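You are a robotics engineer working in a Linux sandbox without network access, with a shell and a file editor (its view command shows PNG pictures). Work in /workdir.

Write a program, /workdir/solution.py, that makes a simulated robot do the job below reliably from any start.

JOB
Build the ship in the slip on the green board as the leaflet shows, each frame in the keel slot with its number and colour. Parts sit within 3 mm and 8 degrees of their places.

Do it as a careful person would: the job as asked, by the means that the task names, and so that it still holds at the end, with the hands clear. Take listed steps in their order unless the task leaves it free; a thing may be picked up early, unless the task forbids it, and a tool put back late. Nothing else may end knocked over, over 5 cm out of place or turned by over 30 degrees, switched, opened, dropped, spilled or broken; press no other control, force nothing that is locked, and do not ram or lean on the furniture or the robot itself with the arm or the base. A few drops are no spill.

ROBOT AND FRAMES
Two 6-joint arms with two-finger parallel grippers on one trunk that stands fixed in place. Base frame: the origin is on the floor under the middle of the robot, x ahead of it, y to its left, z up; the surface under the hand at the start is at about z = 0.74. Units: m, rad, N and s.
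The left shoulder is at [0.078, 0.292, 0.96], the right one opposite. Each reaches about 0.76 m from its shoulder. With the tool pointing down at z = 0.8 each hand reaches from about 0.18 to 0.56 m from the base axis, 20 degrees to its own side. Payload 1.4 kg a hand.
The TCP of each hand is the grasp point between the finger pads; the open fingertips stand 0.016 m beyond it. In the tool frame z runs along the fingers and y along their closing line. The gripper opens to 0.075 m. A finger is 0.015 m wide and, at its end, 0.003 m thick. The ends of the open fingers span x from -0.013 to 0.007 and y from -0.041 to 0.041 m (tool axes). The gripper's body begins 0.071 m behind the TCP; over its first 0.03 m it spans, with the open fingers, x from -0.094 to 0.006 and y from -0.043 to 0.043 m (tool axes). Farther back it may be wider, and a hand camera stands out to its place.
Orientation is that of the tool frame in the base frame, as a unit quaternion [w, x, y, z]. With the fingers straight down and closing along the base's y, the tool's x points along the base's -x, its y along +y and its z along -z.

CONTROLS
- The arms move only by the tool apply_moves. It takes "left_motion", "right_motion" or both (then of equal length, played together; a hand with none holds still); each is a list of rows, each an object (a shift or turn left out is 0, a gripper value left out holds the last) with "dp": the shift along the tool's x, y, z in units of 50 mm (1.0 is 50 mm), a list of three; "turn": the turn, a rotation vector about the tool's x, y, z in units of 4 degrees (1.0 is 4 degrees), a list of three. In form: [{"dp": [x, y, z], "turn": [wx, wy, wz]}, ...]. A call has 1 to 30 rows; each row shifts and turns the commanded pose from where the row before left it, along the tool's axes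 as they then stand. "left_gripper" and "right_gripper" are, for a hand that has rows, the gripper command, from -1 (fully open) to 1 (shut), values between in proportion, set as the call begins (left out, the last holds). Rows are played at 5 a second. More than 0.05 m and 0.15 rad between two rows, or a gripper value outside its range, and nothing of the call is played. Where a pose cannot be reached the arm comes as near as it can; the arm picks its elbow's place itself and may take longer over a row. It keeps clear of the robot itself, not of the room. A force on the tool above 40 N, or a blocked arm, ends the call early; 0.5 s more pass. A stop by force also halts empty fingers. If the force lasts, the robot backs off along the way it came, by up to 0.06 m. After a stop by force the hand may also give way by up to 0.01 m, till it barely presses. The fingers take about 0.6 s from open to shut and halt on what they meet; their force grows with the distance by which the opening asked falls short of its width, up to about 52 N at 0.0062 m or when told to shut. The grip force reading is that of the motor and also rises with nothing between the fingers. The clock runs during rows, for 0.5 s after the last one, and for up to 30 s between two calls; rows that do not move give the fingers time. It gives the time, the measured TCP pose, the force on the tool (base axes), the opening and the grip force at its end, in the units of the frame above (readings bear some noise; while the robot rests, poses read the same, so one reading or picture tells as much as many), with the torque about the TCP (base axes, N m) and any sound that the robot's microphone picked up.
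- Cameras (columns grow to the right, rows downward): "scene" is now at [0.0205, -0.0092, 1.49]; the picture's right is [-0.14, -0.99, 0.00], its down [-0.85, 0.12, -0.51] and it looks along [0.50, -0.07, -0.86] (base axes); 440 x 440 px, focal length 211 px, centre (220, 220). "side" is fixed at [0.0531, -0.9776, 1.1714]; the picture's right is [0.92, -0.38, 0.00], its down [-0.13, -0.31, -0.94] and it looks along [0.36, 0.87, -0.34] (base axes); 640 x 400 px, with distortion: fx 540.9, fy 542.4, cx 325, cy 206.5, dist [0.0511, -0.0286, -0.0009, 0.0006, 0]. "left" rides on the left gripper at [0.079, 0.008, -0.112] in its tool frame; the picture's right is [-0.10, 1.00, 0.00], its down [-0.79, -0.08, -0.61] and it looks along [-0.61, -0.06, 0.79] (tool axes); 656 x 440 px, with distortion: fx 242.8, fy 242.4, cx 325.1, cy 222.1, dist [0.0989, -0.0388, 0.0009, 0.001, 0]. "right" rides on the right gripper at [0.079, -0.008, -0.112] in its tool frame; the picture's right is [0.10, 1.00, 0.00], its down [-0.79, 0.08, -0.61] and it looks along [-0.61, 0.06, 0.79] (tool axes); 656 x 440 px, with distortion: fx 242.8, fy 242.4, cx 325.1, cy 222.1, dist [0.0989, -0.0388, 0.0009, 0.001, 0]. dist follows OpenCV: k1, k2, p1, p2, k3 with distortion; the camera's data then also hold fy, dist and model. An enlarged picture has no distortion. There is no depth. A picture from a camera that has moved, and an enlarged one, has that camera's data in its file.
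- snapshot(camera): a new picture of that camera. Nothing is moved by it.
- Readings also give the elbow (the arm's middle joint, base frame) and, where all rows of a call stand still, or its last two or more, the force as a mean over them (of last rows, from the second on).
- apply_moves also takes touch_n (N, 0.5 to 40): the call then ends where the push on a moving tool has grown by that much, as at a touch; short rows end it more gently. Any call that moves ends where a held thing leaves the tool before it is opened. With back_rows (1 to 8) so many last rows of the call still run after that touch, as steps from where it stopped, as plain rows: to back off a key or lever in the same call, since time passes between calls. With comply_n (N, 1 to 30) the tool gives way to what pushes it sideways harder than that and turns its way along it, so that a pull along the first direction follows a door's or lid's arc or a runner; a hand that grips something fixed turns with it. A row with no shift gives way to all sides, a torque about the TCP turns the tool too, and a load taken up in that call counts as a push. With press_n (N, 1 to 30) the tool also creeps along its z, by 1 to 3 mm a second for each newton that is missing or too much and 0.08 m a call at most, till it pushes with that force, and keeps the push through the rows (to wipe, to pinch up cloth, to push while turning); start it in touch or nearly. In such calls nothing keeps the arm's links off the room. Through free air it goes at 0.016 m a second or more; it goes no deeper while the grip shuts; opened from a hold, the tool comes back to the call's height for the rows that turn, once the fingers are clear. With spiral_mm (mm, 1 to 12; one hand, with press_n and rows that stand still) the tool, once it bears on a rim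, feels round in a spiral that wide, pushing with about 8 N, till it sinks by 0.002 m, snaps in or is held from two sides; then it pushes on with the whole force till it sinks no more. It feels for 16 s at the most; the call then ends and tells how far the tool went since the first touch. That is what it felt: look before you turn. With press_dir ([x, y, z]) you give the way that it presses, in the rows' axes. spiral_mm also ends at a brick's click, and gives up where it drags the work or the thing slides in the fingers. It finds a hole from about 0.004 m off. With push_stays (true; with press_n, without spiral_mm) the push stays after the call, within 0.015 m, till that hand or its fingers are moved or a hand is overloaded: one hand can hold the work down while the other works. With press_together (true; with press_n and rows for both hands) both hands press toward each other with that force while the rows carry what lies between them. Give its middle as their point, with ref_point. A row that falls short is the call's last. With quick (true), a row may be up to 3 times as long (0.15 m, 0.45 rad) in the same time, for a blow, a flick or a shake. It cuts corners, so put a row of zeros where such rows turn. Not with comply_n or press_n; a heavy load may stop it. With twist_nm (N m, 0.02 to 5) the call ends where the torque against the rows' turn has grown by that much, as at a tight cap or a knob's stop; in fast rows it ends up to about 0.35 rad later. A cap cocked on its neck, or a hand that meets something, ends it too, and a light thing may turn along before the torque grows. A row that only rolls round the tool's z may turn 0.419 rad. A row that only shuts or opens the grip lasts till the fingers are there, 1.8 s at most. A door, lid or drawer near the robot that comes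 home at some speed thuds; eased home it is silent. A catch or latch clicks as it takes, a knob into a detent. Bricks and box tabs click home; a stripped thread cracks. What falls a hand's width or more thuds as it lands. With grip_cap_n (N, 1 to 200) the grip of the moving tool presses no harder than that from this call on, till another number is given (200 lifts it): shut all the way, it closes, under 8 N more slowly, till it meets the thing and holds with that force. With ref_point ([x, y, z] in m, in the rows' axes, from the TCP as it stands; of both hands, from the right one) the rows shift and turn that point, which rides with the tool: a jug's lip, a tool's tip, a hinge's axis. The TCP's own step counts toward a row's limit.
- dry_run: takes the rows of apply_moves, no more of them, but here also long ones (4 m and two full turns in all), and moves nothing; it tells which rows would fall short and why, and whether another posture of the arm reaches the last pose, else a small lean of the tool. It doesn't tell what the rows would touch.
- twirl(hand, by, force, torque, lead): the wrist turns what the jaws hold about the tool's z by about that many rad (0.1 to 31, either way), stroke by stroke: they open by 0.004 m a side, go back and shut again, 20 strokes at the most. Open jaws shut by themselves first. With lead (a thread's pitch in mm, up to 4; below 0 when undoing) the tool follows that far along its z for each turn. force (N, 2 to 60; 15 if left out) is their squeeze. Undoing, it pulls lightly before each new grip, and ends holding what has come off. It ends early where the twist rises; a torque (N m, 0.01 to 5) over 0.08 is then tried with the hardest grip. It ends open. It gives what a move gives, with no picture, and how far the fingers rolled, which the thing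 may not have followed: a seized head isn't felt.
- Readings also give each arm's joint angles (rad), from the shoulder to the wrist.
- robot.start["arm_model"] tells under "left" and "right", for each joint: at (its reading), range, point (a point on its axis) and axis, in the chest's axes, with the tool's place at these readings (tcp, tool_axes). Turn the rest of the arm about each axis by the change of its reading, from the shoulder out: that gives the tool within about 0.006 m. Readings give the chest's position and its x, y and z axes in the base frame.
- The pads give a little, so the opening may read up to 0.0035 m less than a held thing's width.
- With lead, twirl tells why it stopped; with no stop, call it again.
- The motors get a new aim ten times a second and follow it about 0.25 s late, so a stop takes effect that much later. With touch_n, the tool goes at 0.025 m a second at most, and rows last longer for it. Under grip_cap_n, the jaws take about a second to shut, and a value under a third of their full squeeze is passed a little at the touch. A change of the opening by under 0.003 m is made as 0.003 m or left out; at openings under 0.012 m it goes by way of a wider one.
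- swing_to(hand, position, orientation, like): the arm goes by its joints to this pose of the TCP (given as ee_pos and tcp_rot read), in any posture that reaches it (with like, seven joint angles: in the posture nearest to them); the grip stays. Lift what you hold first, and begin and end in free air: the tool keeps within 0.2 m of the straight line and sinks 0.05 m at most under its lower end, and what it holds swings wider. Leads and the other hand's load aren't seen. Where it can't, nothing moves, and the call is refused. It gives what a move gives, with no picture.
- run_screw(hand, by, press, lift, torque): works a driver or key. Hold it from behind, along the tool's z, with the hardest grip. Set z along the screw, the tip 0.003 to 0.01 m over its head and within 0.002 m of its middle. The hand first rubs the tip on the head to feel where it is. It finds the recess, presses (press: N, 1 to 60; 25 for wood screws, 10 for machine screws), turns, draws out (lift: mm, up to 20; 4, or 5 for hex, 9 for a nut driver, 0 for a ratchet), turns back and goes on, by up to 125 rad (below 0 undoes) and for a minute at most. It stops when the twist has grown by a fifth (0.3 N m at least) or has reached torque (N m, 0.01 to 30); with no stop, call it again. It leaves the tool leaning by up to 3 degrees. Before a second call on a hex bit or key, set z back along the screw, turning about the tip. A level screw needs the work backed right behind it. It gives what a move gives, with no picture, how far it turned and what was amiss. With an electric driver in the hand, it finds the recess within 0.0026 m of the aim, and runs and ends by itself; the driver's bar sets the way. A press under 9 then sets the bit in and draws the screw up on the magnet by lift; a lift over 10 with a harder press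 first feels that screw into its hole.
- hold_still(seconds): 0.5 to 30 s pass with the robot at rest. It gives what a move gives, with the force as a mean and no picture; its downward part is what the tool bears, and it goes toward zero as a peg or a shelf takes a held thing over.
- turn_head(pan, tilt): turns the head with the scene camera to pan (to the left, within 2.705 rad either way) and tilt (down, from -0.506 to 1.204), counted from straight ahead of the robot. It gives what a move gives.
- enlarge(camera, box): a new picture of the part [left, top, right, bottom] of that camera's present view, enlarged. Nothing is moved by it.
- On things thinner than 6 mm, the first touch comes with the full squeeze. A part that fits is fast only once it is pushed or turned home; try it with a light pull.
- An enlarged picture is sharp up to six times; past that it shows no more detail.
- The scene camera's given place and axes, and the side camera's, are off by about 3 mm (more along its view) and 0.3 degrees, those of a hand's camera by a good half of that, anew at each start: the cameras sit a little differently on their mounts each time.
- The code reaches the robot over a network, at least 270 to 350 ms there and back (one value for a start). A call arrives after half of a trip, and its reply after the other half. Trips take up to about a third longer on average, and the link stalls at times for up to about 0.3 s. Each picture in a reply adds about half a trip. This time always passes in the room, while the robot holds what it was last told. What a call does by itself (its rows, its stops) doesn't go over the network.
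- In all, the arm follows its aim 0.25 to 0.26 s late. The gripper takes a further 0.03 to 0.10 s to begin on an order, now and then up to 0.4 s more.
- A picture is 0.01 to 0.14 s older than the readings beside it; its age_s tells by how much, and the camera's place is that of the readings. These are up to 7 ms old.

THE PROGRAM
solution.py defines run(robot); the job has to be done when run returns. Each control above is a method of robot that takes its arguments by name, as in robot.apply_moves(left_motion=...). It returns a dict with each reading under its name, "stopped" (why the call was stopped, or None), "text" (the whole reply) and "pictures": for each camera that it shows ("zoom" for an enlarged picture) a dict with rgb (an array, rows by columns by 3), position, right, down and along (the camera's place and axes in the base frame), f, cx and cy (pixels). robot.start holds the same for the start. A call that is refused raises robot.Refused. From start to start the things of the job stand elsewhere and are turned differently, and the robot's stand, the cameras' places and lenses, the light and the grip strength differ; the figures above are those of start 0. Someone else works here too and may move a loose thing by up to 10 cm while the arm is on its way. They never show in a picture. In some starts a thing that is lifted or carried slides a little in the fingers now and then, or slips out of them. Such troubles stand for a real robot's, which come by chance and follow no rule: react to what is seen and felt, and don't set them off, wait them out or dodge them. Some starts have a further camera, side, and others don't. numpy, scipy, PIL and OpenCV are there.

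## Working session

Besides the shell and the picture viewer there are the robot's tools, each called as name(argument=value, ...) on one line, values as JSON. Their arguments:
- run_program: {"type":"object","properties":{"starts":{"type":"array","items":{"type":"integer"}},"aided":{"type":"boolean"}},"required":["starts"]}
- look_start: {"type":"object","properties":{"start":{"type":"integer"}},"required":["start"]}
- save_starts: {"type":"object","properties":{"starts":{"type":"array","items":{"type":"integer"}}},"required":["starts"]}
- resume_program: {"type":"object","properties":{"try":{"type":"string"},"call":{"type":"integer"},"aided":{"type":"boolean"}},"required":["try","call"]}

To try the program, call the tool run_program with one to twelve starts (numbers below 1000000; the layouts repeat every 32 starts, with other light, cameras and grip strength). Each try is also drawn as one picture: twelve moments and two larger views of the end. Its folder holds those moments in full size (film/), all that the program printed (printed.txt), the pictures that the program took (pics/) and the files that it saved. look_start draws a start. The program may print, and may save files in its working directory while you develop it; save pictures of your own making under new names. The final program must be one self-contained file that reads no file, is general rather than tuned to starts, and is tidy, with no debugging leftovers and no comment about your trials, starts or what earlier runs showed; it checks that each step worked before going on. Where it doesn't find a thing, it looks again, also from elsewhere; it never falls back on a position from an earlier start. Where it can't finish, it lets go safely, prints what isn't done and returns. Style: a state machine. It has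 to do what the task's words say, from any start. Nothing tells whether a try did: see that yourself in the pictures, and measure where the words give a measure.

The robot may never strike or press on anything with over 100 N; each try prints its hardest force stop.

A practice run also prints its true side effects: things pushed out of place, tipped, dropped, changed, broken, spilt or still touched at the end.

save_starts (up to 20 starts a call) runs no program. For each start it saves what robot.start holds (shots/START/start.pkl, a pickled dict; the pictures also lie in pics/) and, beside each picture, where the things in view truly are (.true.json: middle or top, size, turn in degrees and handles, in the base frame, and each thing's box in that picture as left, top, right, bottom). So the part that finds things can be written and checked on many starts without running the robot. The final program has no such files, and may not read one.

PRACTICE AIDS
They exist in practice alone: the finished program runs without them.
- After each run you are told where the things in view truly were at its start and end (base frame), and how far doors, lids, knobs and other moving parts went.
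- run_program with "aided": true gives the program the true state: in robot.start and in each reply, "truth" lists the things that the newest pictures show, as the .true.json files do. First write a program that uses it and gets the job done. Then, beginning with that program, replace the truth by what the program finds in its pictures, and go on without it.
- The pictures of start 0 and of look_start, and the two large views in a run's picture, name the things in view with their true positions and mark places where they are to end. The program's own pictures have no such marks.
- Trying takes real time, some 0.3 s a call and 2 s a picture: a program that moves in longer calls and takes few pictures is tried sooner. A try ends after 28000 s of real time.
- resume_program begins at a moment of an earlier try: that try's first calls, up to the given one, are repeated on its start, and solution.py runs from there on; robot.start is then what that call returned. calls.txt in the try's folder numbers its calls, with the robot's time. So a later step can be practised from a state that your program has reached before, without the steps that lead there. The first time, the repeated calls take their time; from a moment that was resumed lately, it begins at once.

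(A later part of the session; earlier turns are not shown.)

```bash
cd /workdir; cat src/60_find.py src/65_bench.py
```

```text
# ----------------------------------------------------------------------------- finding

BOARD_LEVEL = 0.745
DOUBTFUL, SURE = 0.7, 1.2                               # merits of a find


def guess_board(view):
    """The pose of the green board to about a centimetre, and how well the picture fits it."""
    cell = 0.005
    grid = np.stack(np.meshgrid(np.arange(-0.1, 1, cell), np.arange(-1, 1, cell), [BOARD_LEVEL], indexing="ij"), -1)[:, :, 0]
    uv = view.project(grid)
    colour = tint(view.sample(uv))
    green = (colour[..., 1] < -0.2) & (colour[..., 2] < 0.02)
    wood = (colour[..., 1] > 0.05) & (colour[..., 2] < -0.15)
    evidence = (view.inside(uv) * (green - 0.5 * wood)).astype(np.float32)
    x, y = np.ogrid[-0.235:0.2351:cell, -0.46:0.4601:cell]
    on_board = (x > BOARD_X[0] * MM) & (x < BOARD_X[1] * MM) & (np.abs(y) < BOARD_Y[1] * MM)
    pattern = np.where(on_board, 1, -1.0 * (x < BOARD_X[1] * MM + 0.03)).astype(np.float32) / on_board.sum()
    score = cv2.filter2D(evidence, -1, pattern, borderType=cv2.BORDER_CONSTANT)
    return pose(grid[np.unravel_index(np.argmax(score), score.shape)]), score.max()


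def joined(tiles):
    """One picture out of enlarged pictures that a camera took from one place."""
    f = tiles[0]["f"]
    lows = np.array([(-tile["cx"], -tile["cy"]) for tile in tiles]) * [[f / tile["f"]] for tile in tiles]
    sizes = np.array([tile["rgb"].shape[1::-1] for tile in tiles]) * [[f / tile["f"]] for tile in tiles]
    origin = lows.min(0)
    size = np.rint((lows + sizes).max(0) - origin).astype(int)
    rgb = np.zeros((size[1], size[0], 3), np.uint8)
    for tile, low in zip(tiles, lows):
        scale = f / tile["f"]
        warp = np.c_[scale * np.eye(2), low - origin + (scale - 1) / 2]
        cv2.warpAffine(tile["rgb"], warp, size.tolist(), rgb, cv2.INTER_LINEAR, cv2.BORDER_TRANSPARENT)
    return dict(tiles[0], rgb=rgb, cx=-origin[0], cy=-origin[1])


def density(stray, spread):
    spread = np.array(spread, np.float32)
    return np.exp(-0.5 * np.sum((stray / spread) ** 2, -1)) / (15.7 * spread.prod())


class Evidence:
    """Tells where a part's colours would explain a view better than the known bodies do."""
    ODD = 0.03                                           # density of colours that nothing explains

    def __init__(self, view, bodies):
        drawing = Drawing(view, bodies)
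        seen = tint(cv2.GaussianBlur(view.rgb, (0, 0), 1.0) / view.gain)
        colours = np.where(drawing.colours.any(1, keepdims=True), drawing.colours, np.float32(BENCH))
        stray, owners = seen - tint(colours)[drawing.face], drawing.owners[drawing.face]
        for index in np.flatnonzero(np.bincount(owners[owners >= 0]) > owners.size / 20):
            stray[owners == index] -= np.median(stray[::3, ::3][owners[::3, ::3] == index], 0)
        shadow = np.array([0.3, 0, 0], np.float32)
        usual = 0.7 * density(stray, (0.15, 0.06, 0.07)) + 0.3 * density(stray + shadow, (0.35, 0.1, 0.12))
        self.view = view
        self.table = np.dstack([seen, np.log(usual + self.ODD), drawing.nearness]).reshape(-1, 5)

    def look_up(self, uv):
        view = self.view
        cell = np.clip(np.rint(uv).astype(int), 0, (view.width - 1, view.height - 1))
        return self.table[cell[..., 1] * view.width + cell[..., 0]]

    def gains(self, uv, colours):
        row = self.look_up(uv)
        gain = np.log(density(row[..., :3] - colours, (0.33, 0.11, 0.14)) + self.ODD) - row[..., 3]
        return np.clip(gain / 3, -1, 1) * self.view.inside(uv)

    def unhidden(self, seen):
        """Which of some points in the camera's axes lie in the view with no known body before them."""
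        uv = self.view.pixels(seen)
        return self.view.inside(uv) & (self.look_up(uv)[..., 4] * (seen[..., 2] - 0.003) < 1)

    def shows(self, part):
        return self.unhidden(apply(inv(self.view.camera.pose) @ part.pose, part.surface)).mean() > 0.25

    def score(self, part, poses, count):
        """For each pose, the share of the part that is seen, less what is belied or runs on beyond it."""
        shape, view, pick = part.shape, self.view, RNG.permutation(len(part.faces))[:count]
        normals = shape.normals[part.faces[pick]]
        colours = tint(shape.colours[part.faces[pick]] * shade(normals @ poses[0, 2, :3])).astype(np.float32)
        T = (inv(view.camera.pose) @ poses).astype(np.float32)
        seen, middle = apply(T, part.surface[pick].astype(np.float32)), apply(T, shape.middle[None])
        facing = np.maximum(-unit(middle) @ T[:, :3, :3] @ normals.T, 0)[:, 0]
        gains = self.gains(view.pixels(seen), colours) * self.unhidden(seen)
        angles = np.arange(12) * np.pi / 6
        ring = 0.55 * norm(shape.high - shape.low) * np.c_[np.cos(angles), np.sin(angles), np.zeros(12)]
        beyond = np.maximum(self.gains(view.pixels(middle + ring), colours.mean(0)), 0).mean(1)
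        return np.sum(facing * gains, 1) / (facing.sum(1) + 1e-6) - 0.7 * beyond

    def likely_poses(self, part, lay, turns, middle, half):
        """The best few poses, apart from each other, that `lay` makes of places and yaws in a rectangle on the board."""
        size = part.size
        tries = int(np.prod(half) / min(size, 0.1) ** 2 * 4000 / np.clip(turns, 0.1 / size, 16)) + 200
        places = np.c_[middle + half * RNG.uniform(-1, 1, (tries, 2)), RNG.uniform(-np.pi, np.pi, tries)]
        lots = np.array_split(places, 1 + tries // 4000)
        places = places[np.argsort(-np.concatenate([self.score(part, lay(lot, 80), 60) for lot in lots]))[:80]]
        for wobble in (1, 0.6, 0.3):
            shifts = RNG.normal(0, wobble * np.array([size / 20, size / 20, min(0.015 / size, 0.4)]), (12, 80, 3))
            shifts[0] = 0
            scores = self.score(part, lay((places + shifts).reshape(-1, 3), 400), 300).reshape(12, 80)
            places, scores = (places + shifts)[scores.argmax(0), np.arange(80)], scores.max(0)
        best = []
        for index in np.argsort(-scores):
            gaps = places[best] - places[index]
            if ((norm(gaps[:, :2], axis=1) > size / 4) | ((np.cos(gaps[:, 2] * turns) < 0.8) & (turns <= 4))).all():
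                best.append(index)
        return lay(places[best[:5]], 2000)


def over_edge(places):
    """How far points in the board's axes lie outside the board."""
    low, high = np.array([BOARD_X, BOARD_Y]).T * MM
    return np.maximum(low - places[..., :2], places[..., :2] - high).max(-1)


def standing(places):
    """Upright poses in the board's axes for rows of x, y and yaw."""
    heights = -BOARD_THICK * MM * np.clip(over_edge(places) / 0.01, 0, 1)
    return pose(np.c_[places[:, :2], heights], rot(places[:, 2:] * (0, 0, 1)))


class Workbench:
    """What is known to stand on the bench, and how it is found."""
    WHOLE = np.array([-0.035, -0.03]), np.array([0.215, 0.48])     # middle and half sizes, in the board's axes
    PATCHES = np.array(list(itertools.product((-0.14, 0.07), np.linspace(-0.42, 0.38, 5))))
    PATCH = np.array([0.12, 0.12])                                 # half sizes of what a hand's camera searches at once

    def __init__(self, robot):
        self.robot = robot
        self.board = Body(board_shape(), pose())
        self.slip, self.stands = Body(slip_shape(), pose(), self.board), Body(stands_shape(), pose(), self.board)
        self.landmarks = [self.board, self.slip, self.stands]
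        self.backdrop = [Body(bench_shape(), pose(), self.board), Body(SHELF, pose())]
        self.parts = kit(self.slip)
        self.head = None                    # the head's camera, once it has been fitted to the board
        self.views = []                     # the last overview, and the hands' views of the search that followed it

    def known_parts(self, but=None):
        return [part for part in self.parts if part.found and part is not but]

    def bodies(self, but=None):
        return self.landmarks + self.backdrop + self.known_parts(but)

    def relief(self, but=None):
        return Relief(self.board.pose, self.landmarks + self.known_parts(but))

    def head_picture(self, box=None):
        whole = [0, 0, *self.robot.start["pictures"]["scene"]["rgb"].shape[1::-1]]
        return self.robot.enlarge(camera="scene", box=box or whole)["pictures"]["zoom"]

    def face_board(self):
        """Turns the head to the board, and places the board roughly."""
        for pan in (0, -0.6, 0.6):
            self.robot.turn_head(pan=pan, tilt=1.05)
            picture = self.head_picture()
            place, score = guess_board(View(picture, Node(camera_pose(picture))))
            if score > 0.35:
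                self.board.local = place
                self.robot.turn_head(pan=float(np.arctan2(place[1, 3], 1)), tilt=1.05)
                return
        raise Trouble("the green board is not in sight")

    def overview(self):
        """A sharp view of the whole board from the head camera, put together from enlarged pieces."""
        if self.head is None:
            self.face_board()
        picture = self.head_picture()
        camera, side = Node(camera_pose(picture)), picture["rgb"].shape[0]
        middle, half = self.WHOLE
        spots = np.c_[middle + half * RNG.uniform(-1, 1, (2000, 2)), RNG.uniform(0, 0.05, 2000)]
        uv = np.clip(View(picture, camera).project(apply(self.board.pose, spots)), 0, side - 1)
        step = int(side / 5.5)
        origin = (uv.min(0) + uv.max(0) - step * np.ceil(np.ptp(uv, axis=0) / step)) // 2
        corners = np.clip(origin + step * np.unique((uv - origin) // step, axis=0), 0, side - step).astype(int)
        view = View(joined([self.head_picture([*c.tolist(), *(c + step).tolist()]) for c in corners]), camera)
        free = {camera: leeway((0.003, 0.003, 0.005), 0.3 * DEG)}
        free[self.slip if self.head else self.board] = leeway((0.006, 0.006, 0), (0, 0, 0.5 * DEG))
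        fit = Fit([view], self.bodies(), [self.board, self.slip], free, [0.015, 0.006, 0.003], 60)
        if min(fit.support([self.board])[0], fit.support([self.slip])[0]) < 0.35:
            raise Trouble("the board and the slip do not look as they should")
        self.head = camera
        return view

    def head_view(self, points):
        return zoomed(self.robot, "scene", self.head, points, 0.16)

    def sway(self, part):
        """How far the head sees a part's middle from its place, on the ship as it stands or as it should stand."""
        keel = self.parts[0]
        keel.local, part.local = keel.seat, part.seat
        plumb = part.middle
        view = self.head_view(np.vstack([apply(part.pose, part.shape.corners), apply(part.host.pose, part.host.skin)]))
        free = {self.head: leeway(0.0005, 0.03 * DEG), keel: keel.play(), part: part.leeway(0.0003, 2 * DEG, np.zeros(3))}
        fit = Fit([view], self.bodies(), self.landmarks + self.parts, free, [0.012, 0.003, 0.0015], 80)
        if fit.support([part])[0] < 0.4:
            return np.inf
        return max(norm(part.middle - place) for place in (plumb, apply(part.host.pose @ part.seat, part.shape.middle)))

    def resting_leeway(self, part, shift, turn):
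        """How a part on the board may be off; one that is astray or lies over the board's edge may also be tilted."""
        if part.astray:
            spans = norm((part.shape.high - part.shape.low) * (1 - np.eye(3)), axis=1)
            return part.leeway(shift, np.clip(2 * shift / spans, 1 * DEG, 8 * DEG), part.shape.middle)
        outside = over_edge(apply(part.local, part.shape.corners))
        tilt = 0.3 * DEG + (outside.min() < 0.002 < outside.max() + 0.004) * min(0.005 / part.size, 7 * DEG)
        pivot = part.shape.middle
        if part.kind.stands and not part.rest:
            tilt, pivot = 1.2 * DEG, np.zeros(3)
        sink = 0.0002 + 0.0015 * (outside.max() > -0.002)
        return part.leeway((shift, shift, sink), (tilt, tilt, turn), pivot, part.pose[:3, :3].T)

    def guesses(self, part, evidence, area, fallen):
        """Yields lots of poses that the part may have, with their odds: in a stand or its seat, upright, on a side."""
        if part.kind.stands:
            poses = self.board.pose @ standing(np.c_[part.kind.stands, np.zeros(len(part.kind.stands))] * MM)
            taken = [other.pose[:3, 3] for other in self.known_parts(but=part)]
            poses = [T for T in poses if all(norm(T[:3, 3] - place) > 0.01 for place in taken)]
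            yield 1.35, sorted(poses, key=lambda T: -evidence.score(part, T[None], 2000)[0])[:2]
        if part.astray:
            yield 1.2, [part.host.pose @ part.seat]
        relief = self.relief(but=part) if part.astray and fallen else None
        for index, rest in enumerate(part.rests if fallen else part.rests[:not part.kind.stands]):
            def lay(places, count):
                poses = self.board.pose @ standing(places) @ rest
                return relief.settled(part, poses, count) if relief else poses
            yield 1 - 0.15 * bool(index), evidence.likely_poses(part, lay, 1 if index else part.kind.turns, *area)

    def find(self, part, area=WHOLE, doubtful=True):
        """Looks in the newest view for a better place for a loose part. A doubtful or fallen find counts only if asked."""
        bodies, known = self.bodies(but=part), (part.merit, part.pose)
        evidences = [Evidence(view, bodies) for view in self.views]
        if part.found and evidences[-1].shows(part):
            known = self.verify(part, part.pose, evidences, bodies)
        results = [known]
        for odds, poses in self.guesses(part, evidences[-1], area, doubtful):
            results += [(odds * merit, T) for merit, T in (self.verify(part, T, evidences, bodies) for T in poses)]
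            if max(merit for merit, _ in results) >= SURE:
                break
        best = max(results, key=lambda result: result[0])
        part.merit, T = best if best[0] >= (DOUBTFUL if doubtful else SURE) else known
        if part.kind is CASK and T[0, 2] > 0.5:         # its ends are alike, and the near one is easier to take
            T = T @ turned_about(part.shape.middle, (0, np.pi, 0))
        part.put(T, self.board)
        rays = np.array([unit(part.middle - e.view.camera.pose[:3, 3]) for e in evidences if e.shows(part)])
        if part.stubby and (rays @ rays.T > 0.87).all():    # from one side, it looks alike upright and lying
            part.merit = min(part.merit, 0.99 * SURE)
        if part.astray:
            rested = self.relief(but=part).settled(part, T[None], 2000)[0]
            if norm(apply(rested, part.shape.corners) - apply(T, part.shape.corners), axis=1).max() < 0.004:
                part.put(rested, self.board)

    def verify(self, part, T, evidences, bodies):
        """Fits the part's edges, from a guessed pose, to all views that show it; gives the fit's merit and the pose."""
        part.put(T, self.board)
        evidences = [evidence for evidence in evidences if evidence.shows(part)][-4:]
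        pieces = [evidence.view.around(apply(T, part.shape.corners), 40).keep(evidence.view.extras) for evidence in evidences]
        shift = np.clip(part.size / 25, 0.002, 0.006)
        free = {piece.camera: leeway(0.0006, 0) for piece in pieces[:-1]}
        free[part] = self.resting_leeway(part, shift, np.clip(0.004 / part.size, 3 * DEG, 10 * DEG))
        fit = Fit(pieces, bodies + [part], [part], free, [3 * shift, 0.003, 0.002], 30)
        support, score = fit.support()[0], max([0.1] + [e.score(part, part.pose[None], 2000)[0] for e in evidences])
        witnesses = sum(fit.support(views=[piece])[0] > 0.66 for piece in pieces)
        twins = [other for other in self.known_parts(but=part) if other.kind is part.kind]
        credible = support > (0.42 if score > 0.1 else 0.7) and all(norm(part.middle - twin.middle) > 0.008 for twin in twins)
        return credible * (support + score + 0.2 * max(witnesses - 1, 0)), part.pose

    def survey(self, view):
        """Looks in the view for all parts that are not yet found for sure, the large ones first."""
        self.views = [view]
        for doubtful in (False, True):
            for part in sorted(self.parts, key=lambda part: (not part.kind.stands, -part.size)):
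                if part.merit < SURE and not part.seated:
                    self.find(part, doubtful=doubtful)
        for part in self.parts:
            last = apply(inv(self.board.pose), part.middle)[:2]
            patches = [(spot, self.PATCH) for spot in sorted(self.PATCHES, key=lambda spot: norm(spot - last))]
            part.unsearched = [(last, np.full(2, 0.5 * part.size + 0.02))] * (part.found or part.astray) + patches
```

```bash
cd /workdir; cat src/70_plan.py
```

```text
# ----------------------------------------------------------------------------- grips and places

Place = namedtuple("Place", "host local gates caught")  # a pose on a host, and the way down to it, as for a Kind
Plan = namedtuple("Plan", "cost arm grip width place")
BOARD_WAY, STAND_WAY = ([(6, 6), HOME], 4), ([(15, 15), (5, 5), HOME], 7)
SPARE = 0.010                                           # the fingers open this much wider than the part
REGRIP = 9                                              # the cost of putting a part down on its way
BLIND = 20                                              # the cost of something between the camera and the pads
TIGHTNESS = [-1, 0, 1, 2, 3, 5, 8, 12], [np.inf, np.inf, 9, 5, 2.5, 1, 0.3, 0]


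def seat_of(part):
    return Place(part.host, part.seat, part.kind.gates, part.kind.caught)


def tightness(room):
    return np.array(TIGHTNESS[1] + [0])[np.searchsorted(TIGHTNESS[0], room)]


def tool_costs(arm, stages, skin, relief):
    """How bad it is for the arm to take up, one after another, the tool poses in each column of `stages`."""
    which, seeds, sums = np.flatnonzero(stages[0][:, 2, 2] < -0.3), None, 0
    costs = np.full(len(stages[0]), np.inf)
    for tools in stages:
        if len(which):
            q, reached = arm.linkage.solve(tools[which], seeds)
            sums = sums + np.where(reached, strain(arm.linkage, q) / 2, np.inf)
            which, seeds, sums = which[sums < np.inf], q[sums < np.inf], sums[sums < np.inf]
        if len(which):
            room, gap = room_at(arm, seeds, skin, relief)
            sums += tightness(room) + np.where(gap < 4, np.inf, np.maximum(30 - gap, 0) / 8 + np.maximum(10 - gap, 0))
    sight = np.linspace(PAD, arm.camera.local[:3, 3], 40)[4:]
    costs[which] = sums + BLIND * (relief.clearance(apply(stages[0][which], sight)) < 0)
    return costs


def grip_costs(arms, part, T, relief, wanted, gate=(0, 0)):
    """By arm, twin and grip, how bad the wanted grips are with the part at T and on its way there through a gate."""
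    costs = np.full((len(arms), *part.grips.shape[:2]), np.inf)
    for width in np.unique(part.widths[wanted]):
        chosen = wanted & (part.widths == width)
        grips = part.grips[:, chosen].reshape(-1, 4, 4)
        tilted = T @ moving_ends(part.ends(grips), np.outer(np.subtract(gate, gate[0]), (0, 0, MM))) @ grips
        stages = [T @ grips, raised(tilted, max(0.04, gate[0] * MM + 0.015))]
        for arm, table in zip(arms, costs):
            table[:, chosen] = tool_costs(arm, stages, arm.skin(width + SPARE), relief).reshape(len(table), -1)
    return costs


def own_costs(arm, part, board):
    """How bad each grip is in itself, and by the room that the part leaves the hand; low grips need it fallen."""
    costs = np.full(len(part.widths), np.inf)
    for rest in {0, part.rest}:
        T = raised(board, 0.2) @ part.rests[rest]
        relief = Relief(board, [Body(part.shape, T)])
        for width in np.unique(part.widths[part.grip_rests == rest]):
            chosen = (part.grip_rests == rest) & (part.widths == width)
            costs[chosen] = tightness(relief.clearance(apply(T @ part.grips[0, chosen], arm.skin(width + SPARE)))) / 2
    return costs + part.dislikes


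def free_places(bench, part, relief, near):
    """Yields places where the part can be put down, with their cost: empty stands, then spots near `near`.

    A fallen part may stay on its side, and a stubby one may be put down aslant, to right itself.
    """
    stands = [(*stand, yaw) for stand in part.kind.stands for yaw in (0, np.pi)[:2 - part.round]]
    stands += [(*block, yaw) for block in KEEL_BLOCKS for yaw in (-np.pi / 2, np.pi / 2)] * part.is_frame
    for local in standing(np.reshape(stands, (-1, 3)) * (MM, MM, 1)):
        if relief.clearance(apply(raised(bench.board.pose @ local, 0.017), part.skin)) >= 5:
            yield 0, Place(bench.board, local, *STAND_WAY)
    shares = {0: 12 * bool(stands)}                     # shares of the part's fall, with their cost
    if part.rest:
        shares.update({1: 0} if stands else {1: 0, 0.2: 3})
    rests = dict(zip(shares, part.resting(np.outer(list(shares), part.falls[part.rest]))))
    spots = np.array(list(itertools.product(np.arange(-0.19, 0.12, 0.015), np.arange(-0.4, 0.4, 0.015))))
    spots = spots[np.argsort(norm(apply(bench.board.pose, np.c_[spots, np.zeros(len(spots))])[:, :2] - near, axis=1))]
    taken = {}
    for spot, yaw, share in itertools.product(spots, np.array([0, 45, -45, 90, -90, 135, -135, 180]) * DEG, shares):
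        local = flat_pose(*spot, 0, yaw) @ rests[share]
        if (part.round and yaw and not share) or over_edge(apply(local, part.shape.corners)).max() > -0.003:
            continue
        if all(norm(spot - other) > 0.04 for other in taken.setdefault((yaw, share), [])):
            if relief.clearance(apply(raised(bench.board.pose @ local, 0.013), part.skin)) >= 12:
                taken[yaw, share].append(spot)
                yield shares[share], Place(bench.board, local, *BOARD_WAY)


def resting_place(bench, arm, part):
    """The best place to put down a part as the hand now holds it."""
    relief = bench.relief(but=part)
    extras, places = zip(*itertools.islice(free_places(bench, part, relief, (0.35, 0.15 * arm.side)), 100))
    tools = bench.board.pose @ np.array([place.local for place in places]) @ inv(part.local)
    costs = extras + tool_costs(arm, [tools, raised(tools, 0.04)], arm.skin(arm.width + SPARE), relief)
    if costs.min() == np.inf:
        raise Trouble(f"there is no place to put down the {part.name}")
    return places[np.argmin(costs)]


def viewpoint(bench, arms, target):
    """The arm and the tool's pose from which a hand's camera sees a point, and not as the head does."""
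    yaws, leans = np.array(list(itertools.product(range(0, 360, 30), (0, -20, 20, 40)))).T * DEG
    turns, relief, choices = np.array([tool_turn(*angles) for angles in zip(yaws, leans)]), bench.relief(), []
    for arm in arms:
        sight = apply(arm.camera.local, np.outer(np.linspace(0.1, 1, 19), (0, -0.07, 0.25)))
        tools = pose(target, turns) @ pose(-sight[-1])
        costs = tool_costs(arm, [tools], np.vstack([arm.skin(Arm.FULL_OPENING), sight[:-4]]), relief)
        likeness = turns @ unit(sight[-1] - arm.camera.local[:3, 3]) @ unit(target - bench.head.pose[:3, 3])
        costs += 4 * leans ** 2 + 2 * arm.parked + 40 * np.maximum(likeness - 0.75, 0)
        choices.append((costs.min(), arm, tools[np.argmin(costs)]))
    cost, arm, T = min(choices, key=lambda choice: choice[0])
    return (arm, T) if cost < np.inf else (None, None)


def hemmed_in(bench, arms, fetched):
    """A loose part, not among those fetched already, that the growing ship would put out of reach or sight."""
    finals = {bench.slip: bench.slip.pose}
    for index, part in enumerate(bench.parts):
        if part.found and not part.kind.stands and part not in fetched and part.failures < 3:
            ship = [Body(other.shape, finals[other]) for other in bench.parts[:index]]
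            later = Relief(bench.board.pose, bench.landmarks + ship + [p for p in bench.parts[index + 1:] if p.found])
            own = own_costs(arms[0], part, bench.board.pose)
            then, now = ((own + grip_costs(arms, part, part.pose, relief, own < np.inf)).min()
                         for relief in (later, bench.relief(but=part)))
            if then > now + 4:
                return part
        finals[part] = finals[part.host] @ part.seat
    return None


def make_plan(bench, arms, part, aside=False):
    """The arm, the grip and the place for the first move of the cheapest chain that brings the part to its seat."""
    relief, own = bench.relief(but=part), own_costs(arms[0], part, bench.board.pose)
    wanted, kind = own < np.inf, part.kind
    pick = own + grip_costs(arms, part, part.pose, relief, wanted) + 0.7 * np.array([[[arm.parked]] for arm in arms])
    for T in part.tried:
        shift, turn = pose_gap(T, part.pose @ part.grips.reshape(-1, 4, 4))
        pick += 6 * np.exp(-(shift / 0.03) ** 2 - (turn / 0.5) ** 2).reshape(pick.shape[1:])
    places, extras = [seat_of(part)], [0]
    tables = [grip_costs(arms, part, part.host.pose @ part.seat, relief, wanted, kind.gates[0])]
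    best_case = pick.min() + (tables[0] + own).min() + REGRIP + 2
    side = sum(arms[np.argmin(costs.min((1, 2)))].side for costs in (pick, tables[0] + own))
    more = itertools.islice(free_places(bench, part, relief, (0.34, 0.12 * side)), 160)
    while True:
        least = np.min(tables, 2)
        moves, onward = np.min(least[:, None] + least + own, (2, 3)), np.r_[0, np.full(len(places) - 1, np.inf)]
        for _ in range(3):
            onward[1:] = (np.min(moves + onward, 1) + extras + REGRIP)[1:]
        onward[0] = np.inf if aside else 0
        totals = pick.min(1) + least + onward[:, None, None]
        extra, place = next(more, (np.inf, None))
        if totals.min() <= best_case + extra:
            break
        places.append(place)
        extras.append(extra)
        tables.append(grip_costs(arms, part, bench.board.pose @ place.local, relief, wanted))
    if totals.min() == np.inf:
        raise Trouble(f"no grip brings the {part.name} to its place")
    goal, hand, index = np.unravel_index(np.argmin(totals), totals.shape)
    taken, put = np.argmin(pick[hand, :, index]), np.argmin(tables[goal][hand, :, index])
    place = places[goal]._replace(local=places[goal].local @ part.spins[put - taken])
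    return Plan(totals.min(), arms[hand], part.grips[taken, index], part.widths[index], place)
```

```bash
cd /workdir; cat src/80_build.py
```

```text
# ----------------------------------------------------------------------------- the state machine

class Builder:
    """Builds the ship. Each state is a method that does one step, checks it, and returns the next state."""
    MOST_FAILURES = 7

    def __init__(self, robot):
        self.robot = robot
        self.bench = Workbench(robot)
        self.arms = [Arm(robot, hand) for hand in HANDS]
        self.arm = self.part = self.plan = None
        self.anchor = None                  # the held part's pose in the hand; None while the hand is empty
        self.aim = np.zeros((2, 3))         # how far beside their places the held part's two ends are aimed
        self.fetched = []                   # parts that were brought into reach ahead of their turn
        self.uninspected = []               # parts on deck that were not looked at since the hand last let go
        self.mishaps = 0

    def run(self):
        state = self.prepare
        while state:
            try:
                state = state()
            except (Trouble, self.robot.Refused) as trouble:
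                print(f"{state.__name__}: {trouble}")
                self.mishaps += 1
                state = self.recover if self.mishaps < 60 else None
        missing = [part.name for part in self.bench.parts if not part.seated]
        print("Not done: " + ", ".join(missing) if missing else "The ship is built.")

    # --- states

    def prepare(self):
        for arm in self.arms:
            arm.swing(arm.park_pose())
            arm.set_fingers(Arm.FULL_OPENING)
            arm.parked = True
        return self.survey

    def survey(self):
        self.park(self.arms)
        self.bench.survey(self.bench.overview())
        return self.choose

    def choose(self):
        waiting = [part for part in self.bench.parts if not part.seated]
        if not waiting:
            return self.inspect
        if waiting[0].failures >= self.MOST_FAILURES:
            return self.finish
        untouched = len(waiting) == len(self.bench.parts)
        for part in waiting if untouched else waiting[:1]:
            if part.merit < SURE and part.unsearched:
                self.part = part
                return self.comb
        early = hemmed_in(self.bench, self.arms, self.fetched) if untouched else None
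        self.part = early or waiting[0]
        if not self.part.found:
            return self.seek
        self.plan = make_plan(self.bench, self.arms, self.part, aside=bool(early))
        self.take(self.plan.arm)
        return self.approach if self.arm.calibrated else self.calibrate

    def calibrate(self):
        """Learns from a few looks at the board where the hand and its camera truly are."""
        arm, bench = self.arm, self.bench
        for x, y, z, yaw, lean in [(0.3, 0.14, 0.96, 0, 5), (0.32, 0.2, 0.92, -50, 5), (0.34, 0.02, 0.92, 35, 20)]:
            y = arm.side * y + 0.5 * bench.board.pose[1, 3]
            self.go(arm, pose((x, y, z), tool_turn(arm.side * yaw * DEG, lean * DEG)), Arm.FULL_OPENING)
            view, bodies = arm.view(), bench.bodies() + arm.fingers
            if not arm.calibrated:
                match_colours(view, bodies, arm.tool, arm.doubt())
            free = {arm.tool: leeway(0.004, 1 * DEG), arm.camera: leeway(0.0015, 0)}
            fit = Fit([view], bodies, bench.landmarks + arm.fingers, free, [0.01, 0.004, 0.002, 0.001], 60)
            if fit.support(bench.landmarks)[0] > 0.42:
                arm.trust(fit.covariance(arm.tool))
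                arm.calibrated = True
            else:
                fit.undo()
        if not arm.calibrated:
            raise Trouble(f"the {arm.hand} camera does not make out the board")
        return self.choose

    def approach(self):
        """Goes to just over the part and finds it in the hand's camera."""
        part, plan = self.part, self.plan
        self.go(self.arm, self.hover(), plan.width + SPARE)
        before, seen = part.pose, self.look_at_loose(0.003)
        if seen:
            part.merit = max(part.merit, SURE)
            if pose_gap(before, part.pose)[0] > 0.008:
                return self.choose
        part.tried.append(part.pose @ plan.grip)
        return self.grasp if seen else self.seek

    def grasp(self):
        arm, part, plan = self.arm, self.part, self.plan
        arm.lower(part.pose @ plan.grip)
        if not self.look_at_loose(0.0015):
            arm.lift(0.045)
            return self.seek
        goal = raised(part.pose @ plan.grip, -0.0015 * bool(part.rest))
        if pose_gap(arm.tool.pose, goal)[0] > 0.002:
            arm.lower(goal)
        if pose_gap(arm.tool.pose, goal)[0] > 0.005:
            raise Trouble(f"the fingers do not get down to the {part.name}")
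        arm.set_fingers(0)
        if not self.holds():
            raise Trouble(f"the fingers shut to {arm.width / MM:.1f} mm on the {part.name}")
        part.hang_on(arm.tool)
        self.anchor = part.local = squeezed(part, plan.grip)
        self.aim = np.zeros((2, 3))
        lying = inv(plan.place.host.pose) @ part.pose
        local = part.twin(plan.place.local, lying)
        if self.depth() > 0 and pose_gap(local, lying)[1] < 20 * DEG:       # it is part of the way in already
            self.plan = plan._replace(place=plan.place._replace(local=local))
            self.look_at_load(slack=1)
            return self.work_in
        arm.lift(0.035)
        self.look_at_load(slack=1, with_place=False)
        return self.carry

    def carry(self):
        self.aim = np.zeros((2, 3))
        self.go(self.arm, raised(self.tool_at(self.plan.place.gates[0]), 0.012))
        self.look_at_load(slack=1)
        return self.line_up

    def line_up(self):
        """Brings the part to just over its place."""
        gate = self.plan.place.gates[0]
        self.aim[:] = self.bias() + self.groping(0)
        for attempt in range(8):
            self.arm.lower(self.tool_at(gate))
            self.look_at_load()
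            if norm((self.gaps() - self.aim)[:, :2], axis=1).max() < 0.001 + 0.0003 * attempt:
                return self.work_in
        raise Trouble(f"the {self.part.name} cannot be lined up")

    def work_in(self):
        """Lowers the part from gate to gate. Where it lands on a rim, it is lifted a little and aimed anew.

        Once its place has caught it, lifting could pull the ship apart: it is only pushed, and then let go.
        """
        arm, gates = self.arm, self.plan.place.gates
        allowed = np.array(gates[1:]) * MM + 0.003 + 0.0012 * self.part.long
        level = pushes = hops = trim = 0
        offset = self.groping(0)
        for _ in range(40):
            gaps = self.gaps() - offset
            across = norm(gaps[:, :2], axis=1).max()
            before, level = level, 1 + (gaps[:, 2] < allowed).all(1).sum()
            if across > 0.007:
                break
            if level == len(gates) or (self.caught() and level <= before and pushes >= 2):
                return self.straighten if self.part.kind is MAST and self.plan.place.host is self.part.host else self.release
            if level > before:
                pushes = hops = 0
                arm.glide(self.pressed(level, 0, gaps), Arm.CREEP)
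            elif self.caught() or (level == before and not pushes and across < 0.0012):
                pushes += 1
                arm.glide(self.pressed(level, pushes, gaps), Arm.CREEP)
            else:
                pushes, hops = 0, hops + 1
                in_slot = self.part.is_frame and level > 1
                trim = np.clip(0.7 * trim - 0.4 * gaps, -0.002, 0.002) * (1, not in_slot, 0)
                offset = self.groping(hops)
                self.aim = self.bias() + offset + trim
                top = raised(self.tool_at(gates[level - 1]), 0.010 if level == 1 else 0.004)
                arm.descend(top, self.tool_at(gates[level]))
            self.look_at_load()
        raise Trouble(f"the {self.part.name} does not go in")

    def straighten(self):
        """Pressing may have canted the ship in its slip. It is drawn upright by the mast before that is let go."""
        arm, keel = self.arm, self.bench.parts[0]
        self.aim, trim = np.zeros((2, 3)), np.zeros(3)
        for attempt in range(6):
            keel.local = keel.seat
            goal = self.tool_at((0, 0))
            miss = (goal - arm.tool.pose)[:3, 3] * (1, 1, 0)
            if attempt and norm(miss) < 0.0006 + 0.0001 * attempt:
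                break
            trim = np.clip(trim + 0.8 * miss * bool(attempt), -0.004, 0.004)
            arm.glide(shifted(goal, trim), Arm.CREEP / 2)
            self.look_at_load()
        return self.release

    def release(self):
        arm, part, place = self.arm, self.part, self.plan.place
        arm.play(arm.eased())
        arm.set_fingers(self.plan.width + SPARE)
        part.hang_on(place.host)
        self.anchor, part.astray = None, False
        self.uninspected = [other for other in self.bench.parts if other.host.parent is self.bench.parts[0]]
        arm.lift(self.hover()[2, 3] - arm.tool.pose[2, 3] + 0.005)
        return self.check

    def check(self):
        """Looks whether the part is where it was meant to be put."""
        part, place = self.part, self.plan.place
        part.local = place.local
        if not self.look_at_loose(0.0015):
            return self.seek
        if place.host is part.host:
            middle = pose(part.shape.middle)
            shift, turn = pose_gap(part.local @ middle, place.local @ middle)
            if shift > 0.0035 or turn > 7 * DEG:
                raise Trouble(f"the {part.name} sits {shift / MM:.1f} mm and {turn / DEG:.1f} degrees off")
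            part.local, part.seated = part.local if part.is_frame else part.seat, True
        elif part is not next(part for part in self.bench.parts if not part.seated):
            self.fetched.append(part)
        return self.choose

    def inspect(self):
        """With the hands clear, looks whether all that stands on deck is still there, and the masts are plumb."""
        self.park(self.arms)
        while self.uninspected:
            part = self.part = self.uninspected.pop()
            sway = self.bench.sway(part)
            if sway == np.inf:
                return self.look_closer
            if sway > 0.0025 and part.kind is MAST:
                print(f"inspect: the {part.name} leans by {sway / MM:.1f} mm")
                part.seated, part.failures = False, part.failures + 1
                return self.choose
        return self.finish

    def look_closer(self):
        """Brings a hand's camera to a part that the head does not make out in its seat."""
        part = self.part
        part.seated = False
        arm, T = viewpoint(self.bench, [arm for arm in self.arms if arm.calibrated], part.middle)
        if not arm:
            return self.seek
        self.take(arm)
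        self.go(arm, T, Arm.FULL_OPENING)
        self.plan = self.plan._replace(place=seat_of(part))
        return self.check

    def seek(self):
        """Starts the search for a part that is not where it was thought to be."""
        part = self.part
        part.hang_on(self.bench.board)
        part.merit, part.astray, part.failures = 0, True, part.failures + 1
        return self.survey

    def comb(self):
        """Looks for the part with a hand's camera, in the next of the areas where it may be."""
        bench, part = self.bench, self.part
        arm, T = viewpoint(bench, self.arms, apply(bench.board.pose, (*part.unsearched[0][0], 0)))
        if arm:
            self.take(arm)
            if not arm.calibrated:
                return self.calibrate
        spot, half = part.unsearched.pop(0)
        if arm:
            self.go(arm, T, Arm.FULL_OPENING)
            corners = np.c_[spot + half * [(1, 1), (1, -1), (-1, 1), (-1, -1)], np.zeros(4)]
            view = arm.view(apply(bench.board.pose, corners))
            self.look([view], {})
            bench.views.append(view.keep(arm.fingers))
            bench.find(part, (spot, half))
        return self.choose

    def recover(self):
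        """Brings the arm back under control after a step that went wrong."""
        part, arm = self.part, self.arm
        if arm is None:
            return self.prepare
        part.failures += 1
        if self.anchor is not None and self.holds():
            if self.caught():
                return self.release
            arm.lift(max(self.depth(), 0) + 0.017)
            if part.failures > self.MOST_FAILURES + 2:
                return self.let_go
            return self.carry if part.failures % 2 and part.failures < self.MOST_FAILURES else self.set_down
        dropped, self.anchor = self.anchor is not None, None
        if not arm.parked:
            arm.set_fingers(max(arm.width, self.plan.width + SPARE if self.plan else 0))
            arm.lift(0.035)
        return self.seek if dropped else self.choose

    def set_down(self):
        """Gives up this grip: the part is put on the board, to be taken anew."""
        self.plan = self.plan._replace(place=resting_place(self.bench, self.arm, self.part))
        return self.carry

    def let_go(self):
        """The last resort: lowers the part until it is about to touch something, and opens the hand."""
        arm, part = self.arm, self.part
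        skin, drops = np.vstack([arm.skin(arm.width), apply(part.local, part.skin)]), np.arange(0, 0.3, 0.002)
        room = self.bench.relief(but=part).clearance(apply(raised(arm.tool.pose, -drops), skin))
        arm.glide(raised(arm.tool.pose, -drops[np.argmax(room < 0)]), 2 * Arm.CREEP)
        part.hang_on(self.bench.board)
        self.anchor = None
        arm.set_fingers(self.plan.width + SPARE)
        arm.lift(0.045)
        return self.finish

    def finish(self):
        self.park(self.arms)

    # --- moving

    def go(self, arm, T, opening=None):
        """Takes a clear way to a pose, with whatever the hand holds."""
        held = self.part if self.anchor is not None and arm is self.arm else None
        skin = arm.skin(max(arm.width, opening or 0))
        if held:
            skin = np.vstack([skin, apply(held.local, held.skin)])
        goal = arm.linkage.solve(T[None])[0][0]
        if pose_gap(arm.linkage.true_pose(goal), T)[0] > 0.01:
            raise Trouble(f"the {arm.hand} arm cannot reach that far")
        arm.travel(find_path(arm, goal, skin, self.bench.relief(but=held)), 0.7 if held else 1, opening)

    def park(self, arms):
        for arm in arms:
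            if not arm.parked:
                self.go(arm, arm.park_pose())
                arm.parked = True

    def take(self, arm):
        """Makes this the working arm, and gets the other out of its way."""
        self.park([other for other in self.arms if other is not arm])
        self.arm = arm

    def hover(self):
        """The tool's pose straight over its grip on the part, with the fingertips clear of the part."""
        T = self.part.pose @ self.plan.grip
        top = apply(self.part.pose, self.part.skin)[:, 2].max()
        return raised(T, top + 0.015 - apply(T, (0, 0, 0.016))[2])

    def ends(self):
        """The part's leading and trailing end as they are to lie, in the axes of its host."""
        return apply(self.plan.place.local, self.part.ends(self.plan.grip))

    def gaps(self):
        """How far the two ends are from there."""
        return apply(inv(self.plan.place.host.pose) @ self.part.pose, self.part.ends(self.plan.grip)) - self.ends()

    def depth(self):
        """How far the part is below its first gate, if it is over its place."""
        gaps = self.gaps()
        return self.plan.place.gates[0][0] * MM - gaps[:, 2].min() if norm(gaps[:, :2], axis=1).max() < 0.012 else -1

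    def caught(self):
        return self.depth() > 0 and self.gaps()[:, 2].max() < self.plan.place.caught * MM

    def bias(self):
        """A part that touches down is shoved outward by the yielding arm, so it is aimed a little inward."""
        return 0.001 * self.arm.inward() @ self.plan.place.host.pose[:3, :3] * (1, 1, 0)

    def groping(self, misses):
        """Where to try for the way in after so many misses. A frame tends to look nearer to the camera than it is."""
        if not self.part.is_frame:
            return RNG.normal(0, np.clip(misses - 3, 0, 5) * 0.00017, 3) * (1, 1, 0)
        to_camera = (inv(self.plan.place.host.pose) @ self.arm.tool.pose)[:3, 0] * (1, 1, 0)
        return unit(to_camera) * MM * np.take([0.7, 0.7, 1.5, 2.3, 0.7, 3.2, -0.5, 2.3, 4.2, -1.7], misses, mode="wrap")

    def tool_at(self, gate):
        """The tool's pose that holds the part over its place, with its two ends at the gate's heights."""
        place, shifts = self.plan.place, self.aim + np.outer(gate, (0, 0, MM))
        return place.host.pose @ moving_ends(self.ends(), shifts) @ place.local @ inv(self.part.local)

    def pressed(self, level, pushes, gaps):
        """The tool's aim for pressing the part through a gate. It slants inward, or the part would wedge itself."""
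        gates = np.array(self.plan.place.gates) * MM
        lead = min(0.2 * np.min(gates[level - 1] - gates[level]), 0.003) * (level == len(gates) - 1)
        down = max(0.002 + 0.003 * pushes - np.max(gaps[:, 2] - gates[level]), 0)
        return shifted(self.tool_at(gates[level] / MM), (lead + min(0.002 * pushes, 0.005 - lead)) * self.arm.inward() - (0, 0, down))

    def holds(self):
        return max(self.plan.width - 0.007, 0.0008) < self.arm.width < self.plan.width + 0.003

    # --- looking

    def look(self, views, subjects, reach=0.0):
        """Fits the tool, and the subjects within their leeway, to the hand's view and any further ones.

        After a long move, or if the view shows too little that stands still, the hand's whole picture is added.
        """
        bench, arm = self.bench, self.arm
        steady = bench.landmarks + [part for part in bench.parts if part.seated]
        watched = steady + [part for part in subjects if part not in steady]
        free = {view.camera: leeway(0.0005, 0.03 * DEG) for view in views if view.camera is not arm.camera}
        free[bench.slip] = leeway((0.0005, 0.0005, 0), (0, 0, 0.15 * DEG))
        for host in (part for part in bench.parts if part.seated and part in (bench.parts[0], self.part.host)):
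            host.local, free[host] = host.seat, host.play()
        for wide in (False, True)[arm.fresh:]:
            reaches = [max(reach, 0.008 if wide else 0.004), 0.003, 0.0015]
            doubt = arm.doubt() * (2 if wide and not arm.fresh else 1)
            own = views[:1] + ([self.take_bearings(steady, doubt)] if wide else [])
            fit = Fit(own + views[1:], bench.bodies() + arm.fingers, watched, {arm.tool: doubt, **free, **subjects}, reaches, 40)
            support, count = fit.support(steady, own)
            if support > (0.3 if wide else 0.45) and support * count > 40:
                arm.trust(fit.covariance(arm.tool))
                return fit
            fit.undo()
        raise Trouble(f"the {arm.hand} camera does not make out the board")

    def take_bearings(self, steady, doubt):
        """Places the tool by the hand's whole picture. The board's grid fits a cell off too, so these are tried."""
        tool, view, bodies = self.arm.tool, self.arm.view(), self.bench.bodies() + self.arm.fingers
        results = [(0.3, tool.local)]
        Fit([view], bodies, steady, {tool: doubt}, [0.008, 0.003], 40)
        for T in shifted(tool.local, GRID * MM * np.array(list(itertools.product((0, -1, 1), (0, -1, 1), [0])))):
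            tool.local = T
            results.append((Fit([view], bodies, steady, {tool: leeway(0.001, 0.2 * DEG)}, [0.002], 1).support()[0], T))
        tool.local = max(results, key=lambda result: result[0])[1]
        return view

    def look_at_loose(self, shift):
        """Whether the part is seen where it should be; its pose is set by what is seen."""
        part, expected = self.part, self.part.local
        views = [self.arm.view(np.vstack([apply(part.pose, part.skin), apply(self.arm.tool.pose, (0, 0, 0.016))]))]
        if part.parent is self.bench.board:
            leeways = [self.bench.resting_leeway(part, shift, np.clip(1.5 * shift / part.size, 1 * DEG, 5 * DEG))]
        else:
            turn = np.clip(2 * shift / norm(part.shape.high - part.shape.low), 1.5 * DEG, 4 * DEG)
            leeways = [scale * part.leeway(0.7 * shift, turn, np.zeros(3)) for scale in (1, 3)]
        results = []
        for index, basis in enumerate(leeways):
            part.local = expected
            support = self.look(views, {part: basis}, 4 * shift * (1 + index)).support([part], views)[0]
            results.append((support - 0.06 * index, part.local))
            if support > 0.6:
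                break
        support, part.local = max(results, key=lambda result: result[0])
        return support > 0.35

    def look_at_load(self, slack=0, with_place=True):
        """Measures how the part lies in the hand and, if asked, where its place is.

        With slack, or if it is not seen where it was, it may have slid in the fingers. A long part swivels
        between the pads, which the head's camera sees better than the hand's.
        """
        arm, part, place = self.arm, self.part, self.plan.place
        if not self.holds():
            raise Trouble(f"the {part.name} has left the hand")
        points = apply(part.pose, part.skin)
        if with_place:
            points = np.vstack([points, apply(place.host.pose @ place.local, part.skin)])
        views = [arm.view(points)] + ([self.bench.head_view(points)] if part.long else [])
        results = []
        for scale in (1 + slack, 8):
            part.local = self.anchor
            fit = self.look(views, {part: part.slippage(scale)}, scale * 0.002 + 0.004 * part.long)
            support, count = fit.support([part], views[:1])
            moved = np.abs(fit.x[fit.spans[part]]).max() * scale > 2 - part.long
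            results.append((support - 0.06 * len(results), part.local, moved or slack))
            if support > 0.5 and not slack:
                break
        support, part.local, moved = max(results, key=lambda result: result[0])
        if support < 0.25 and count > 20:
            part.local = self.anchor
            raise Trouble(f"the {part.name} is not seen in the hand")
        if moved:
            self.anchor = part.local


def squeezed(part, grip):
    """The part's pose in the hand once the fingers have shut and brought it between them."""
    spot, line = apply(grip, PAD), grip[:3, 1]
    if part.round or part.kind.widths is ALL_ROUND:
        line = unit(part.local[1, :3] * (1, 1, 0))
    T = turned_about(apply(part.local, spot), np.cross(part.local[:3, :3] @ line, (0, 1, 0))) @ part.local
    return shifted(T, (0, -apply(T, spot)[1], 0))


def run(robot):
    Builder(robot).run()
```

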